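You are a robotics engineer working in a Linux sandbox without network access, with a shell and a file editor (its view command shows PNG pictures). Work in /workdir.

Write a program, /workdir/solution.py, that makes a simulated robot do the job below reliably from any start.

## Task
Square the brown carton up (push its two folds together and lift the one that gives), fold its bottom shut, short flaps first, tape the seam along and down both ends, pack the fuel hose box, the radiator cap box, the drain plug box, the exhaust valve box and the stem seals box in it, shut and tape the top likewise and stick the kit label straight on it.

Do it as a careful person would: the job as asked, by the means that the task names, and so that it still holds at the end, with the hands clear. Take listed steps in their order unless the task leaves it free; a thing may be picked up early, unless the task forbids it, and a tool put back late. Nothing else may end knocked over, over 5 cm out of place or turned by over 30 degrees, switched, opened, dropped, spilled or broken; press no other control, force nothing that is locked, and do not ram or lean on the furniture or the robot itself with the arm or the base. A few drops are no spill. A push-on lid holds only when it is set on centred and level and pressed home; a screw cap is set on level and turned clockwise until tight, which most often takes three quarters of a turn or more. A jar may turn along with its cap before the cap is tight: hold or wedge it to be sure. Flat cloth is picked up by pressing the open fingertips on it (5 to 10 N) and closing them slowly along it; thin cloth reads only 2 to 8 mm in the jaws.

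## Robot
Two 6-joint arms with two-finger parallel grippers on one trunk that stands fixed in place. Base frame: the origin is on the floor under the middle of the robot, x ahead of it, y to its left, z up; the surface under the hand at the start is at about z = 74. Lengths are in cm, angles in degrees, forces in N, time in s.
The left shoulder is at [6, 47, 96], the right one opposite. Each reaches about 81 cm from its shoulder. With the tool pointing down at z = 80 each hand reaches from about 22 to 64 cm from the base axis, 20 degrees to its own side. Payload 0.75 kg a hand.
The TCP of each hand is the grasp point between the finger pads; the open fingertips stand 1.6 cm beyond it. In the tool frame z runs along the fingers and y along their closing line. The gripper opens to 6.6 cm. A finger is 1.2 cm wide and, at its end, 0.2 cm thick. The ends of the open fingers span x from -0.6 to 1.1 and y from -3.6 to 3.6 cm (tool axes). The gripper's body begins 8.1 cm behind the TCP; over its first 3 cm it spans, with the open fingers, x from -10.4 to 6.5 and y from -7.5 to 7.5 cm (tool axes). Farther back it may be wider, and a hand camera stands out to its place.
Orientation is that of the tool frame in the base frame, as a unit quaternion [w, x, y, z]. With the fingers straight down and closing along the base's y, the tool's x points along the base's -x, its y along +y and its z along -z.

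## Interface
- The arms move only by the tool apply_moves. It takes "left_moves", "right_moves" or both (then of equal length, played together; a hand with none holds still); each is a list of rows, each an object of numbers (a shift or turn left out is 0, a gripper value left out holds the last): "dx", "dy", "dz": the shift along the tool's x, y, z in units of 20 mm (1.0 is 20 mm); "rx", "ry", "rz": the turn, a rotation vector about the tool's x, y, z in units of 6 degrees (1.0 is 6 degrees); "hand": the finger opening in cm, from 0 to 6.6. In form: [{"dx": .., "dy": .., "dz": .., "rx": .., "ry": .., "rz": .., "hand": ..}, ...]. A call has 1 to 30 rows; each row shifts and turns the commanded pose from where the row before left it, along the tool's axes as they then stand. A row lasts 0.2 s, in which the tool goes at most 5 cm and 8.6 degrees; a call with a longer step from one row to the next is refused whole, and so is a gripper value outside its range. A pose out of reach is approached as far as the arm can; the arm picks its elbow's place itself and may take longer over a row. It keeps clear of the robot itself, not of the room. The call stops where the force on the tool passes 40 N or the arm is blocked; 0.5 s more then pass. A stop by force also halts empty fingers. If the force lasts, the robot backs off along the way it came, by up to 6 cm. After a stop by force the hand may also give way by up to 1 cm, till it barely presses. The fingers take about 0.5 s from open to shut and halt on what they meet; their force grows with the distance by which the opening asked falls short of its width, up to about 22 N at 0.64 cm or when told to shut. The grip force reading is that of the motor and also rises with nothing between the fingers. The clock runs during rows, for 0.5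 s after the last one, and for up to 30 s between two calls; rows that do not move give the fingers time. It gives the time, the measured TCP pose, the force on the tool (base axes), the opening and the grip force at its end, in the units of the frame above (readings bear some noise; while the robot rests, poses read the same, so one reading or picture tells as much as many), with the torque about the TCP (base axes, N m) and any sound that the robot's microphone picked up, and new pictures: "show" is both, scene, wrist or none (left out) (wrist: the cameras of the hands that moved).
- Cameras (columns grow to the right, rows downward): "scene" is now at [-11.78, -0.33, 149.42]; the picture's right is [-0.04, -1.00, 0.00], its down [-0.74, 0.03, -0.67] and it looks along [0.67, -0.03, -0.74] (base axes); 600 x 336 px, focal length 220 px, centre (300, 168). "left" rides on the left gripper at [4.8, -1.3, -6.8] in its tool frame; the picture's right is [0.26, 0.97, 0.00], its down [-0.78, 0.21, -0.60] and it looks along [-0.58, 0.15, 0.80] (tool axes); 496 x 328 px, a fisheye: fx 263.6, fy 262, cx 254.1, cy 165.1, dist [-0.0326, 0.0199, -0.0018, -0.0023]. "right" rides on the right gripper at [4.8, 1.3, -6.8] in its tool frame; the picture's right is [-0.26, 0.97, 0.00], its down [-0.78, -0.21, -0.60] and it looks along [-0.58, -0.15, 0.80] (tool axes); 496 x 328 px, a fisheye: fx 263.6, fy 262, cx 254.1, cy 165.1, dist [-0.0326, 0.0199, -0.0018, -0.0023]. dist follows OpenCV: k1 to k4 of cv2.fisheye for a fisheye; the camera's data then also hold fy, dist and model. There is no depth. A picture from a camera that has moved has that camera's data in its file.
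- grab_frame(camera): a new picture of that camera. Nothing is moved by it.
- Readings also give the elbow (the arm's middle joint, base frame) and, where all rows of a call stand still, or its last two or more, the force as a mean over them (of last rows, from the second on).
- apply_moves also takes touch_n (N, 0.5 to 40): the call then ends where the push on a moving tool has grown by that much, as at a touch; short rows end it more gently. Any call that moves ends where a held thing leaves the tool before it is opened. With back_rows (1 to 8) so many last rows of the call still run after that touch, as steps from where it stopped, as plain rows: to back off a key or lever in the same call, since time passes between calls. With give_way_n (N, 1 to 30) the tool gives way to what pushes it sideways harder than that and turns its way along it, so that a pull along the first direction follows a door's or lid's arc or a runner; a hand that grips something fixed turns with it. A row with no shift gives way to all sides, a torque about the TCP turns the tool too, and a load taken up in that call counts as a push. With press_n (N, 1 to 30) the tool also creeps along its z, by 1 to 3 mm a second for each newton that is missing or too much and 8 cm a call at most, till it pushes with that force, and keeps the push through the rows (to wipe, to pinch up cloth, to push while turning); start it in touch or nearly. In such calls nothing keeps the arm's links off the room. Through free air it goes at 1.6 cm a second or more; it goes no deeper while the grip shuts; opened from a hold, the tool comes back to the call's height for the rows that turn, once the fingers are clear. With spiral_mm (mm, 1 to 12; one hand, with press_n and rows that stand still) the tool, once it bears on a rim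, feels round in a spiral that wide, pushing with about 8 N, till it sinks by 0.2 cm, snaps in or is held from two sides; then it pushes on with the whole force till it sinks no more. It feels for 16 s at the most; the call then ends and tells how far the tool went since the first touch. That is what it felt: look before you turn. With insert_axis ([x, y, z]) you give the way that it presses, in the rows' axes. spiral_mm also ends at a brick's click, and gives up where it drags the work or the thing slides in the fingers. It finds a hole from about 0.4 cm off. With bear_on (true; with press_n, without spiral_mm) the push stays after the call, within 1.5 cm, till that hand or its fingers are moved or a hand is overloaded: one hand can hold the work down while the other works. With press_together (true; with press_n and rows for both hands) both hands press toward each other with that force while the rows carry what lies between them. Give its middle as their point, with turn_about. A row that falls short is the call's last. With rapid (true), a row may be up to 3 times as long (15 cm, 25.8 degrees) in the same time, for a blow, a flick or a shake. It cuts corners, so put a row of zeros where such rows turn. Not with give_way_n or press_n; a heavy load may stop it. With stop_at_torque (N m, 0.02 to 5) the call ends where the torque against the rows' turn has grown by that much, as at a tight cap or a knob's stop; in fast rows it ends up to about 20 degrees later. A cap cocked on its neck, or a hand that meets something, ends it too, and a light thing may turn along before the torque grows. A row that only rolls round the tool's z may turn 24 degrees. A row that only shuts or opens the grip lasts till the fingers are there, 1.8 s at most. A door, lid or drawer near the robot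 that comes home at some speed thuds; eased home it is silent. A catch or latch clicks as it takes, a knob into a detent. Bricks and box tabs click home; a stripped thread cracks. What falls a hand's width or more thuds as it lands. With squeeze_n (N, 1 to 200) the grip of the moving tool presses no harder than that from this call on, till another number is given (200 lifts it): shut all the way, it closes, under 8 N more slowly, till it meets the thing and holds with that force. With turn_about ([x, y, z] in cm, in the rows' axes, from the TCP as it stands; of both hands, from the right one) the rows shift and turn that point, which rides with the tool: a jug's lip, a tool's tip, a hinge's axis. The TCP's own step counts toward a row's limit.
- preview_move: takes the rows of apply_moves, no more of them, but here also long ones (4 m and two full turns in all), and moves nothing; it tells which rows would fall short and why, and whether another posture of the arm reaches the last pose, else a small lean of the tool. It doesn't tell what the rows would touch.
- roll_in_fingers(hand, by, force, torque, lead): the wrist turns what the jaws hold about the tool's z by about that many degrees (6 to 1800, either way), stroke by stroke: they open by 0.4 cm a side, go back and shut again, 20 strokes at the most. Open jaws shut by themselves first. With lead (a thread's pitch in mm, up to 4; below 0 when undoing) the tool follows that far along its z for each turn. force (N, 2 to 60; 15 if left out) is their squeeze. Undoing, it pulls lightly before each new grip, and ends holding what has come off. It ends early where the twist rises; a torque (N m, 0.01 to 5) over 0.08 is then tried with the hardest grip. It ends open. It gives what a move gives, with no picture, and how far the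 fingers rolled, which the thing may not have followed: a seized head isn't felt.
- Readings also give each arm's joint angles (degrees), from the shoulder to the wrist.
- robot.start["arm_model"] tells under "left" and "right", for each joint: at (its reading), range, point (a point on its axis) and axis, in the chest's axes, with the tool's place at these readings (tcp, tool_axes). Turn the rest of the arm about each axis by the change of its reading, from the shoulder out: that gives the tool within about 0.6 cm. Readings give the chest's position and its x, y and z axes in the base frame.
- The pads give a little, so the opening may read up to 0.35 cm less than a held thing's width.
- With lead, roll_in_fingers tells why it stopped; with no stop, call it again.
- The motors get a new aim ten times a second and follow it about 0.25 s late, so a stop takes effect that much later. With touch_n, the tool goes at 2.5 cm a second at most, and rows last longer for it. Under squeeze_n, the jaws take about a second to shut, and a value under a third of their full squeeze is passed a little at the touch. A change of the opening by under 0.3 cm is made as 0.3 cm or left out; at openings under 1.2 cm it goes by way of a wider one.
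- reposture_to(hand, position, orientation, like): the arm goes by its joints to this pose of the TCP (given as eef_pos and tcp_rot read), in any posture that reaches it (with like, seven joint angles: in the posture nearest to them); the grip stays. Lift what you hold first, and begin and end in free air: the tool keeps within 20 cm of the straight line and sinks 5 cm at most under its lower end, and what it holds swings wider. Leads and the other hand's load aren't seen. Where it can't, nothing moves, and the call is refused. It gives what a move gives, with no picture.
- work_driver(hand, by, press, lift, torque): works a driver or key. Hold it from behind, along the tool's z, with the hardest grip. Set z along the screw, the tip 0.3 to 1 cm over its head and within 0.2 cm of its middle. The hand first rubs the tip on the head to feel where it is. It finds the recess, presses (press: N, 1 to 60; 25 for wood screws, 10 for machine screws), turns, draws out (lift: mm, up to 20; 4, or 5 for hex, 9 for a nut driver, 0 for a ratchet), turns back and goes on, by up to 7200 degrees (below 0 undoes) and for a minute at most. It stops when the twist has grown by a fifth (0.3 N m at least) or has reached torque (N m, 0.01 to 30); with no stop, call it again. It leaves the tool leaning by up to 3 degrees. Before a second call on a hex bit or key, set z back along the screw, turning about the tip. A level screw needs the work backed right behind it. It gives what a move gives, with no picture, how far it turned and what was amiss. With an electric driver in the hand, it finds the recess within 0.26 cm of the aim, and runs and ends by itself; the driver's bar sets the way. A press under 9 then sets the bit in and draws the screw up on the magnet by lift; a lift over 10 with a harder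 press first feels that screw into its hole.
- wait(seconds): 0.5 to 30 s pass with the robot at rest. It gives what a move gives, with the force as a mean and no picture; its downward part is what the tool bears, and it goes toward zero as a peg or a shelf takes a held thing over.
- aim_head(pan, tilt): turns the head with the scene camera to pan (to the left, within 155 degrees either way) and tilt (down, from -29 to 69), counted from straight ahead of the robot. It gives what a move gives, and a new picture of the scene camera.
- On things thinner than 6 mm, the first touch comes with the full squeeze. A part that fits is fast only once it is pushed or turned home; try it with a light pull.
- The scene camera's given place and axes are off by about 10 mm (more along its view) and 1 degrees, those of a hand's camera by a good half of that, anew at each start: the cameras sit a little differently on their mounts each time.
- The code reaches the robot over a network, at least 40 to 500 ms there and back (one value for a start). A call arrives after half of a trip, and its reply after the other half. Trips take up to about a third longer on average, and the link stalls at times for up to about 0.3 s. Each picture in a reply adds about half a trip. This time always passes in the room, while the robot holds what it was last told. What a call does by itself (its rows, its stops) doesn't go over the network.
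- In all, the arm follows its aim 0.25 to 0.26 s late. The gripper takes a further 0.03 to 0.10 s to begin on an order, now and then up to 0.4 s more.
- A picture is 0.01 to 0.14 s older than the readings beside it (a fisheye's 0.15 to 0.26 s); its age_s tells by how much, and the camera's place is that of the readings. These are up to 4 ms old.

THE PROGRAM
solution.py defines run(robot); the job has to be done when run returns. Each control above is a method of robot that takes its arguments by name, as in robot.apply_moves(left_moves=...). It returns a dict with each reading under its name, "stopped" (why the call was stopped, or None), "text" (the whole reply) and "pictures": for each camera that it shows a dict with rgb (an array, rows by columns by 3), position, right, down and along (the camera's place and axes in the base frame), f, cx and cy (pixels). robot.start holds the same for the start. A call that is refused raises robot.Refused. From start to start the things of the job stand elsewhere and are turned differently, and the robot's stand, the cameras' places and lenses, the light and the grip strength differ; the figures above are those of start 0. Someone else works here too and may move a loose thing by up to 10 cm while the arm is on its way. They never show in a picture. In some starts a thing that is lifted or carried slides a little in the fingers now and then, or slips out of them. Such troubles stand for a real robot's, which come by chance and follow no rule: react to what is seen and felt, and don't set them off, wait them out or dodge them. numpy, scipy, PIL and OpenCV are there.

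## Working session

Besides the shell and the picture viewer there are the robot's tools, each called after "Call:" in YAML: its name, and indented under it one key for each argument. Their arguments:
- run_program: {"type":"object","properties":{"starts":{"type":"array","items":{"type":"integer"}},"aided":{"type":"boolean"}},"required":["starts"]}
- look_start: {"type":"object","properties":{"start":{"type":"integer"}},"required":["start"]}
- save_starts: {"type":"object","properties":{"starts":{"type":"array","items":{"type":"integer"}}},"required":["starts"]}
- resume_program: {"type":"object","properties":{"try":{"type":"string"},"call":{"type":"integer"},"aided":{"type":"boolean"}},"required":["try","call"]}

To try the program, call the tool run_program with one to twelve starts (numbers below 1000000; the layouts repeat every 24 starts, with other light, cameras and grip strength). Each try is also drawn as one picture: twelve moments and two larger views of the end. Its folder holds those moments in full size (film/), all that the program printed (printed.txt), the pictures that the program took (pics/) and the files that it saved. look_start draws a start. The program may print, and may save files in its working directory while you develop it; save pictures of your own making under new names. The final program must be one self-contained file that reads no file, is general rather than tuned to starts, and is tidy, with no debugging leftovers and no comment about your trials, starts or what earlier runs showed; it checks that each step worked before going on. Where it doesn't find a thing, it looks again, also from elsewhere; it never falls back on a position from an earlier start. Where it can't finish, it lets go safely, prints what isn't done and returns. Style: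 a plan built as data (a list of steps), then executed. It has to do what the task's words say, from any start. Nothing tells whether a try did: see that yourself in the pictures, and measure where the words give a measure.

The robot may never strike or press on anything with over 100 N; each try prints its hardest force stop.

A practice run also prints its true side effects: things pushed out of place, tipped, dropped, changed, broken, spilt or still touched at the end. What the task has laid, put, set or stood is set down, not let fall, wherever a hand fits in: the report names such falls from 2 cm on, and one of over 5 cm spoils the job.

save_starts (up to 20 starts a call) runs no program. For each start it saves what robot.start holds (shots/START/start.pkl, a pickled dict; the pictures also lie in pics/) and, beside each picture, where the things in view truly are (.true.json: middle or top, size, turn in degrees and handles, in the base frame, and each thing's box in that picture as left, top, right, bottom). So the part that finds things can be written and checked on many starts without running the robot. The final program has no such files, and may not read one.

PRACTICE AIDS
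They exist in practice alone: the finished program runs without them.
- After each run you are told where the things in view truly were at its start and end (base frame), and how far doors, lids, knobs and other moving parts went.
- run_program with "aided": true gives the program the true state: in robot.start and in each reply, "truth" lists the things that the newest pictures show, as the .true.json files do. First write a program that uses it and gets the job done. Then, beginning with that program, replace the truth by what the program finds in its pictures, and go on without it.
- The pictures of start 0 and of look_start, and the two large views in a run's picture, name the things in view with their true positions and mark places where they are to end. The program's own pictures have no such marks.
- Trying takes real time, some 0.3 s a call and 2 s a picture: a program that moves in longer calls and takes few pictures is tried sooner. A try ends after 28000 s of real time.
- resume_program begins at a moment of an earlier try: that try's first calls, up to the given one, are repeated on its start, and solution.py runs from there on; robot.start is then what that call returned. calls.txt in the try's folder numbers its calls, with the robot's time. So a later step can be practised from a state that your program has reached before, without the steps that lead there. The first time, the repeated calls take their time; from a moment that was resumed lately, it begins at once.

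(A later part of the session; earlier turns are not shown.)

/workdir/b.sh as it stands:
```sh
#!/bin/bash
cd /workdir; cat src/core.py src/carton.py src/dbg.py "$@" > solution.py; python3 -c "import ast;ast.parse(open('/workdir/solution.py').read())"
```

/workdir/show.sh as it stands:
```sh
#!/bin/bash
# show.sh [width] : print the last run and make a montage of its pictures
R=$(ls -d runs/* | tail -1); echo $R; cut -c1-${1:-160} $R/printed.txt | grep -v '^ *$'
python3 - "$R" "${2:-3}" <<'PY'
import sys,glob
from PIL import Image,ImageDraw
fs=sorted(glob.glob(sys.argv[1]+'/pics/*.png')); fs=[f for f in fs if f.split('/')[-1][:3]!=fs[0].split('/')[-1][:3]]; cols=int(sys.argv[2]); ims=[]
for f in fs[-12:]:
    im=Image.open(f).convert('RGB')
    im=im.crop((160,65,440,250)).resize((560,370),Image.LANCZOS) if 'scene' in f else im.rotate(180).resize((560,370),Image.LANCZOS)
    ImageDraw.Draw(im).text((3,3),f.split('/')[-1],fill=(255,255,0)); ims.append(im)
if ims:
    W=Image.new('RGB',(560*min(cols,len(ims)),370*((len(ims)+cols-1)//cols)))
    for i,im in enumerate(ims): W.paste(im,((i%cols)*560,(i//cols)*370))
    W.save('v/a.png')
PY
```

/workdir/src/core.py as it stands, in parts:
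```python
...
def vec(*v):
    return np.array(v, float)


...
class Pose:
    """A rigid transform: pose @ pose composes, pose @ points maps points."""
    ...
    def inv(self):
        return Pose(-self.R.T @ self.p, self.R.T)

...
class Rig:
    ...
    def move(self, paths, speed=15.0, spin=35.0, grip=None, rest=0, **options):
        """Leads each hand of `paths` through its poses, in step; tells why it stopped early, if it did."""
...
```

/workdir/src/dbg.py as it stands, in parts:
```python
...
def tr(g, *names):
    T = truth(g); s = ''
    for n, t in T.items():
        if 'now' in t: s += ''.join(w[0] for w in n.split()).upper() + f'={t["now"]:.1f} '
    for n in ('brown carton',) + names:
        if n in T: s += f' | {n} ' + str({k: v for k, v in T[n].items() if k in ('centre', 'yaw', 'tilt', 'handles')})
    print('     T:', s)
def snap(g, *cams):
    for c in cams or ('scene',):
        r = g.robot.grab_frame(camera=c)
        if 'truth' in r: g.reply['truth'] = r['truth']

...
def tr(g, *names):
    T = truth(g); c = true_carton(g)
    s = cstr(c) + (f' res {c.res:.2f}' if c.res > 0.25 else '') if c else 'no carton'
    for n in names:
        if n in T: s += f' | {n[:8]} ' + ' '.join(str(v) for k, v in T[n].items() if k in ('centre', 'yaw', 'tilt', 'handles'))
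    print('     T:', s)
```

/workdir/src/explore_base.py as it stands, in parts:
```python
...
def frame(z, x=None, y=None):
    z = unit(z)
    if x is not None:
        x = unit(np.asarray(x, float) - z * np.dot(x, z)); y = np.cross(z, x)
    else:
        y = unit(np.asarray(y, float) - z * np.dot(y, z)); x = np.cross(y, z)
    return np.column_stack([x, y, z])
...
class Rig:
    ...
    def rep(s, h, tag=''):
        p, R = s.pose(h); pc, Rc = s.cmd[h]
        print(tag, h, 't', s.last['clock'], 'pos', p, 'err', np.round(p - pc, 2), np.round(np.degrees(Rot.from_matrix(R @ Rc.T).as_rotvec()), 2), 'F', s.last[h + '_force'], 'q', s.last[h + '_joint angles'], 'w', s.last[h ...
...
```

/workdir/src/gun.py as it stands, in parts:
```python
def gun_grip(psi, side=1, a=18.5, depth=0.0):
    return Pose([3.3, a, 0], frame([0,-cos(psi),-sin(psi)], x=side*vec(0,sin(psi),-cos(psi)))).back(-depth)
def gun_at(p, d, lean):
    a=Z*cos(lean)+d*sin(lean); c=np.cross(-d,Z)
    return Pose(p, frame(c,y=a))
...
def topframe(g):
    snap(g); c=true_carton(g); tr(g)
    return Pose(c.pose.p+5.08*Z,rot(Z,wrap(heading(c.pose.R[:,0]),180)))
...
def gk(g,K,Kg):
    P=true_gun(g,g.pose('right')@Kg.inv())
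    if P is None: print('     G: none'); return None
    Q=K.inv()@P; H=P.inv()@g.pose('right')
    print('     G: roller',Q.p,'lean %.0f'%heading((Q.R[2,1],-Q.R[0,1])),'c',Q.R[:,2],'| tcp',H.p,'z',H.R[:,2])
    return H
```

View /workdir/v/a.png

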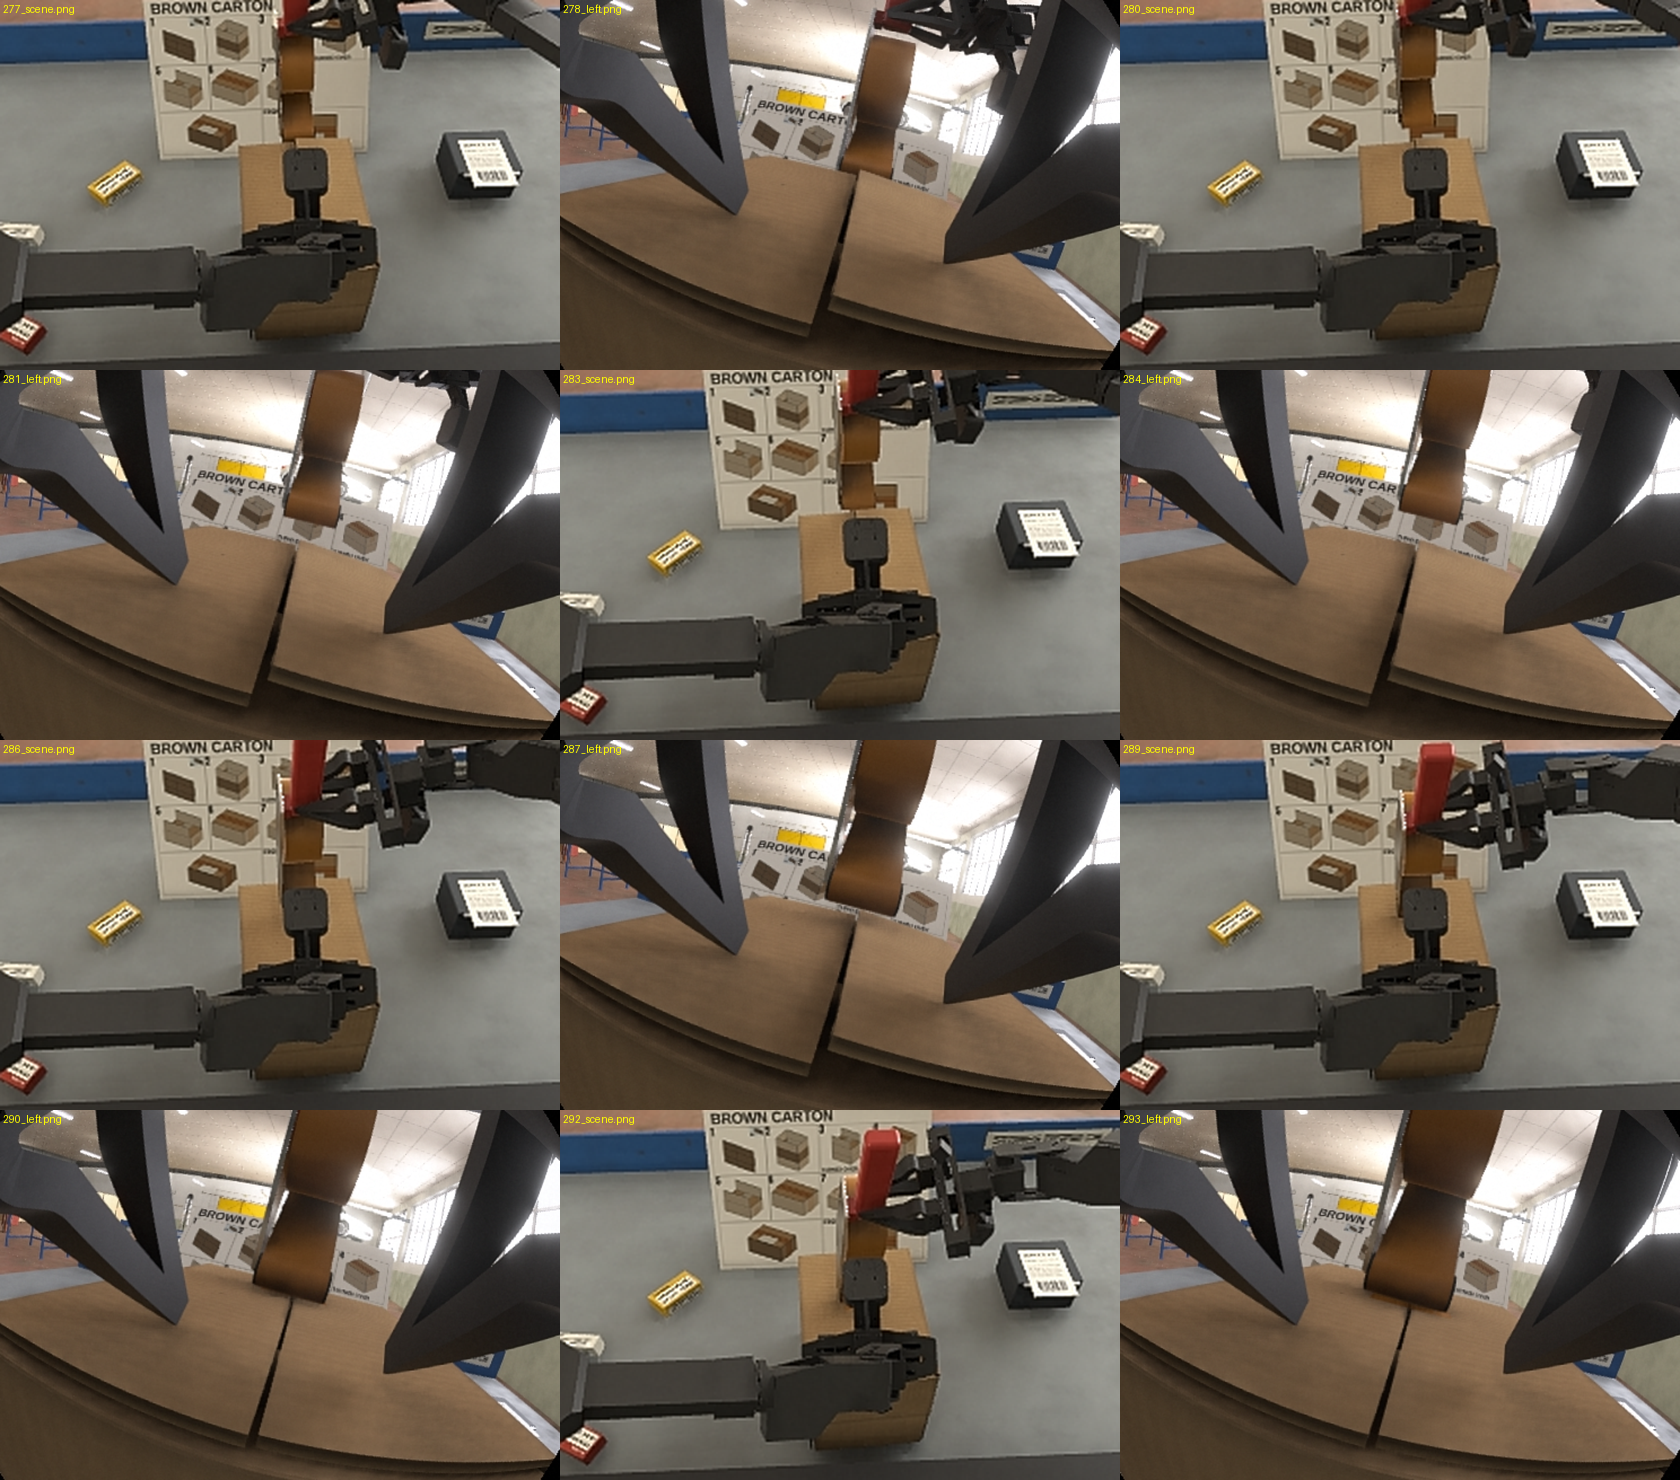

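```bash
cd /workdir && tail -3 runs/031_start5/calls.txt; grep -n "def look" -A14 src/explore_base.py; cat >> src/gun.py <<'EOF'
def view(hand, target, eye, up=Z):
    m=-1 if hand=='left' else 1
    cam=Pose([4.8,1.3*m,-6.8],frame([-0.58,-0.15*m,0.8],x=[-0.26*m,0.97,0]))
    return Pose(eye,frame(np.array(target,float)-eye,y=up))@cam.inv()
EOF
cat > src/e2.py <<'EOF'
def main(g, mem):
    h='right'
    K=topframe(g); Kg=gk(g,K,gun_grip(80,1,18.8))
    def P(x,z,l): return K@gun_at([x,0,z],-X,l)@Kg
    g.move({h:P(-1,0.5,10)},speed=5); rep(g,'more',h)
    a=g.aim['left']
    g.move({'left':[a+vec(-4,0,2),a+vec(-4,15,4),view('left',[30,-5.5,92],[22,18,106])]}); snap(g,'scene','left'); tr(g)
    for x,z,l in [(-3,6,10),(-7,6,10),(-7,0.5,20),(-11,0.5,40),(-13.3,0,65),(-12.8,-3,75),(-12.8,-6,75),(-12.8,-6,40),(-13.5,-6,25),(-20,-4,25)]:
        g.move({h:P(x,z,l)},speed=5); rep(g,f'{x,z,l}',h); snap(g,'left'); gk(g,K,Kg); tr(g)
EOF
./b.sh src/gun.py src/e2.py
```

```text
241 404.4 s apply_moves
242 404.6 s grab_frame
243 404.9 s grab_frame
50:    def look(s, h, cam, at, up=(0, 0, 1)):
51-        sg = 1 if h == 'right' else -1
52-        al = unit([-0.58, -0.15 * sg, 0.8]); A = frame(al, x=[-1, 0, 0])
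53-        B = frame(np.asarray(at, float) - cam, x=up)
54-        R = B @ A.T
55-        return np.asarray(cam, float) - R @ np.array([4.8, 1.3 * sg, -6.8]), R
56-
57-SHOULDER = {'left': np.array([6., 47., 96.]), 'right': np.array([6., -47., 96.])}
58-SIGN = {'left': -1, 'right': 1}
59-UPPER, FORE, HAND, CRANK = 30.585, 30.0, 19.98, 11.227
60-LIM = np.array([[-175, 175], [-104, 70], [2, 178], [-175, 175], [-105, 126], [-175, 175]], float)
61-def fk(h, q):
62-    if len(q) == 7: q = np.delete(q, 2)
63-    s = SIGN[h]
64-    R1 = rot(Z, s * q[0]); el = SHOULDER[h] + R1 @ rot(Y, q[1] + CRANK) @ Z * UPPER
```

Call:
resume_program:
  try: "031_start5"
  call: 241
  aided: true

```text
start 5: the program ran to its end; ended at 421 s after 13 calls; force stops 0; side effects: kit tape gun is still touched; picture: runs/032_start5/film.png
truly, at the start (base frame, cm): brown carton middle [38.5, 8.5, 74.2], turned -90.0 degrees; fuel hose box middle [31.5, 28.2, 76.0], turned 21.0 degrees; brown carton inside top [34.0, 8.5, 82.8], turned -90.0 degrees; radiator cap box middle [42.8, 32.2, 76.0], turned 180.0 degrees; drain plug box middle [57.0, 28.3, 75.3], turned -42.0 degrees; exhaust valve box middle [46.1, 44.4, 75.4], turned -96.0 degrees; stem seals box middle [26.6, 38.4, 75.1], turned 62.0 degrees; kit label middle [53.5, -40.5, 81.5], turned -90.0 degrees; brown carton back bottom flap middle [29.1, -8.5, 75.2], turned to 0.0 degrees (shut 90.0, open 0.0); brown carton back wall middle [38.5, -8.5, 75.2], turned to 178.0 degrees (shut 90.0, open 0.0); brown carton front bottom flap middle [29.1, 8.5, 74.2], turned to 0.0 degrees (shut 90.0, open 0.0); brown carton left bottom flap middle [29.5, 12.0, 74.9], turned to 0.0 degrees (shut 90.0, open 0.0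); brown carton left wall middle [38.5, 12.0, 74.9], turned to 2.0 degrees (shut 90.0, open 0.0); brown carton back top flap middle [47.9, -8.5, 75.2], turned to 0.0 degrees (shut 90.0, open 0.0); brown carton front top flap middle [47.9, 8.5, 74.2], turned to 0.0 degrees (shut 90.0, open 0.0); brown carton left top flap middle [47.5, 12.0, 74.9], turned to 0.0 degrees (shut 90.0, open 0.0)
truly, at the end (base frame, cm): brown carton middle [37.1, -14.1, 87.6], turned 3.0 degrees; fuel hose box middle [28.4, 52.1, 76.0], turned 3.0 degrees; brown carton inside top [36.7, -5.5, 92.1], turned 3.0 degrees; radiator cap box middle [40.2, 56.0, 76.0], turned -179.0 degrees; drain plug box middle [57.2, 28.6, 75.3], turned -42.0 degrees; exhaust valve box middle [45.7, 45.3, 75.4], turned -97.0 degrees; stem seals box middle [26.6, 38.4, 75.1], turned 62.0 degrees; kit label middle [53.5, -40.5, 81.5], turned -90.0 degrees; red tape gun middle [20.7, -5.9, 108.1], turned 5.0 degrees; brown carton back bottom flap middle [36.3, -1.1, 92.7], turned to 90.5 degrees (shut 90.0, open 0.0); brown carton left bottom flap middle [28.7, -5.7, 91.9], turned to 95.7 degrees (shut 90.0, open 0.0); brown carton back wall middle [36.1, 3.2, 87.6], turned to 89.5 degrees (shut 90.0, open 0.0); brown carton left wall middle [24.4, -6.0, 87.6], turned to 90.5 degrees (shut 90.0, open 0.0); brown carton front bottom flap middle [36.9, -9.8, 92.7], turned to 90.7 degrees (shut 90.0, open 0.0); brown carton back top flap middle [36.1, 3.2, 78.3], turned to -0.1 degrees (shut 90.0, open 0.0); brown carton left top flap middle [24.4, -6.0, 78.7], turned to 0.4 degrees (shut 90.0, open 0.0)
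truly, parts that move: brown carton back bottom flap turns from 90 (shut) to 0 (open) degrees: 0 at the start, 0 to 90.5 on the way, 90.5 at the end; brown carton back wall turns from 90 (shut) to 0 (open) degrees: 178 at the start, 89.4 to 178 on the way, 89.5 at the end; brown carton front bottom flap turns from 90 (shut) to 0 (open) degrees: 0 at the start, 0 to 90.7 on the way, 90.7 at the end; brown carton left bottom flap turns from 90 (shut) to 0 (open) degrees: 0 at the start, 0 to 95.7 on the way, 95.7 at the end; brown carton left wall turns from 90 (shut) to 0 (open) degrees: 2 at the start, 2 to 90.6 on the way, 90.5 at the end; brown carton back top flap turns from 90 (shut) to 0 (open) degrees: 0 at the start, -0.3 to 0 on the way, -0.1 at the end; brown carton front top flap turns from 90 (shut) to 0 (open) degrees: 0 at the start, 0 to 0 on the way, 0 at the end; brown carton left top flap turns from 90 (shut) to 0 (open) degrees: 0 at the start, 0 to 0.4 on the way, 0.4 at the end
```

```bash
cd /workdir && ./show.sh 200 | grep -v '^       \['
```

```text
runs/032_start5
resumed (np.float64(0.030000000000001137), 248, '../031_start5/state2.pkl')
     T: p [36.65 -5.5  87.63] u [-1.   -0.04  0.  ] w [-0. -0. -1.] sq 90.5 bot[f91 r98 b90 l96] top[l0]
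     G: roller [1.85 0.46 1.45] lean 20 c [ 0.03 -1.   -0.04] | tcp [ 4.03 18.2   0.98] z [ 0.07 -0.28 -0.96]
more r #250 p [ 36.26  -6.83 112.88] e [-0.23 -0.35  1.05] [ 0.9 -0.4 -0.4] F [-3.3 -1.7 -0.3] T [ 0.1  -0.01 -0.02] w 2.18 q [ 36   1 105  85  47  70]
   !! None ['heard: rip']
     T: p [36.6  -5.47 87.62] u [-1.   -0.04  0.  ] w [-0.  0. -1.] sq 90.5 bot[f91 r98 b90 l96] top[]
(-3, 6, 10) r #254 p [ 34.86  -6.52 115.73] e [ 0.37  0.05 -1.6 ] [-1.4  2.  -0.4] F [ 0.6 -0.1 -6.9] T [ 0.03  0.13 -0.03] w 2.18 q [ 38  -2 100  76  47  84]
     G: roller [-2.83 -1.02  4.06] lean 9 c [-0.02 -1.    0.05] | tcp [ 3.81 18.58  0.9 ] z [ 0.06 -0.25 -0.97]
     T: p [36.59 -5.47 87.63] u [-1.   -0.05  0.  ] w [-0.  0. -1.] sq 90.5 bot[f91 r98 b90 l96] top[b-0]
(-7, 6, 10) r #256 p [ 30.93  -6.67 116.52] e [ 0.43  0.06 -0.81] [-1.   0.8 -0. ] F [ 6.   4.  -2.7] T [-0.03  0.09  0.08] w 2.18 q [ 42  -8 106  75  43  84]
     G: roller [-6.58 -0.65  4.83] lean 9 c [-0.04 -1.    0.04] | tcp [ 3.85 18.58  0.91] z [ 0.04 -0.25 -0.97]
     T: p [36.59 -5.47 87.63] u [-1.   -0.05  0.  ] w [-0.  0. -1.] sq 90.5 bot[f91 r98 b90 l96] top[b-0]
(-7, 0.5, 20) r #258 p [ 27.5   -6.87 112.44] e [ 0.25 -0.    0.75] [ 0.6 -0.2 -0.1] F [3.4 3.3 3. ] T [-0.23 -0.02  0.09] w 2.18 q [ 48 -12 120  94  34  55]
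   !! None ['heard: snap, rip']
     G: roller [-6.74  0.26  1.36] lean 20 c [-0.01 -1.   -0.02] | tcp [ 3.99 18.12  0.93] z [ 0.06 -0.28 -0.96]
     T: p [36.59 -5.46 87.63] u [-1.   -0.05  0.  ] w [-0.  0. -1.] sq 90.5 bot[f91 r98 b90 l96] top[b-0]
(-11, 0.5, 40) r #260 p [ 17.27  -7.03 109.46] e [ 0.18  0.26 -0.28] [-0.8  0.5 -0.4] F [ 3.6  5.  -4.6] T [0.08 0.13 0.09] w 2.18 q [ 70 -21 136 152  17 -15]
   !! None ['heard: rip']
     G: roller [-10.45   0.91   1.51] lean 41 c [-0.02 -1.   -0.05] | tcp [ 3.32 17.43  0.97] z [ 0.01 -0.32 -0.95]
     T: p [36.59 -5.45 87.63] u [-1.   -0.05  0.  ] w [-0.  0. -1.] sq 90.5 bot[f91 r98 b90 l96] top[b-0]
TROUBLE the right hand cannot reach [ 15.  -7. 108.] [ 77.2  -20.8  141.2  178.37  22.38 -46.53]
END call 261                                                                                                                                                                                            
```

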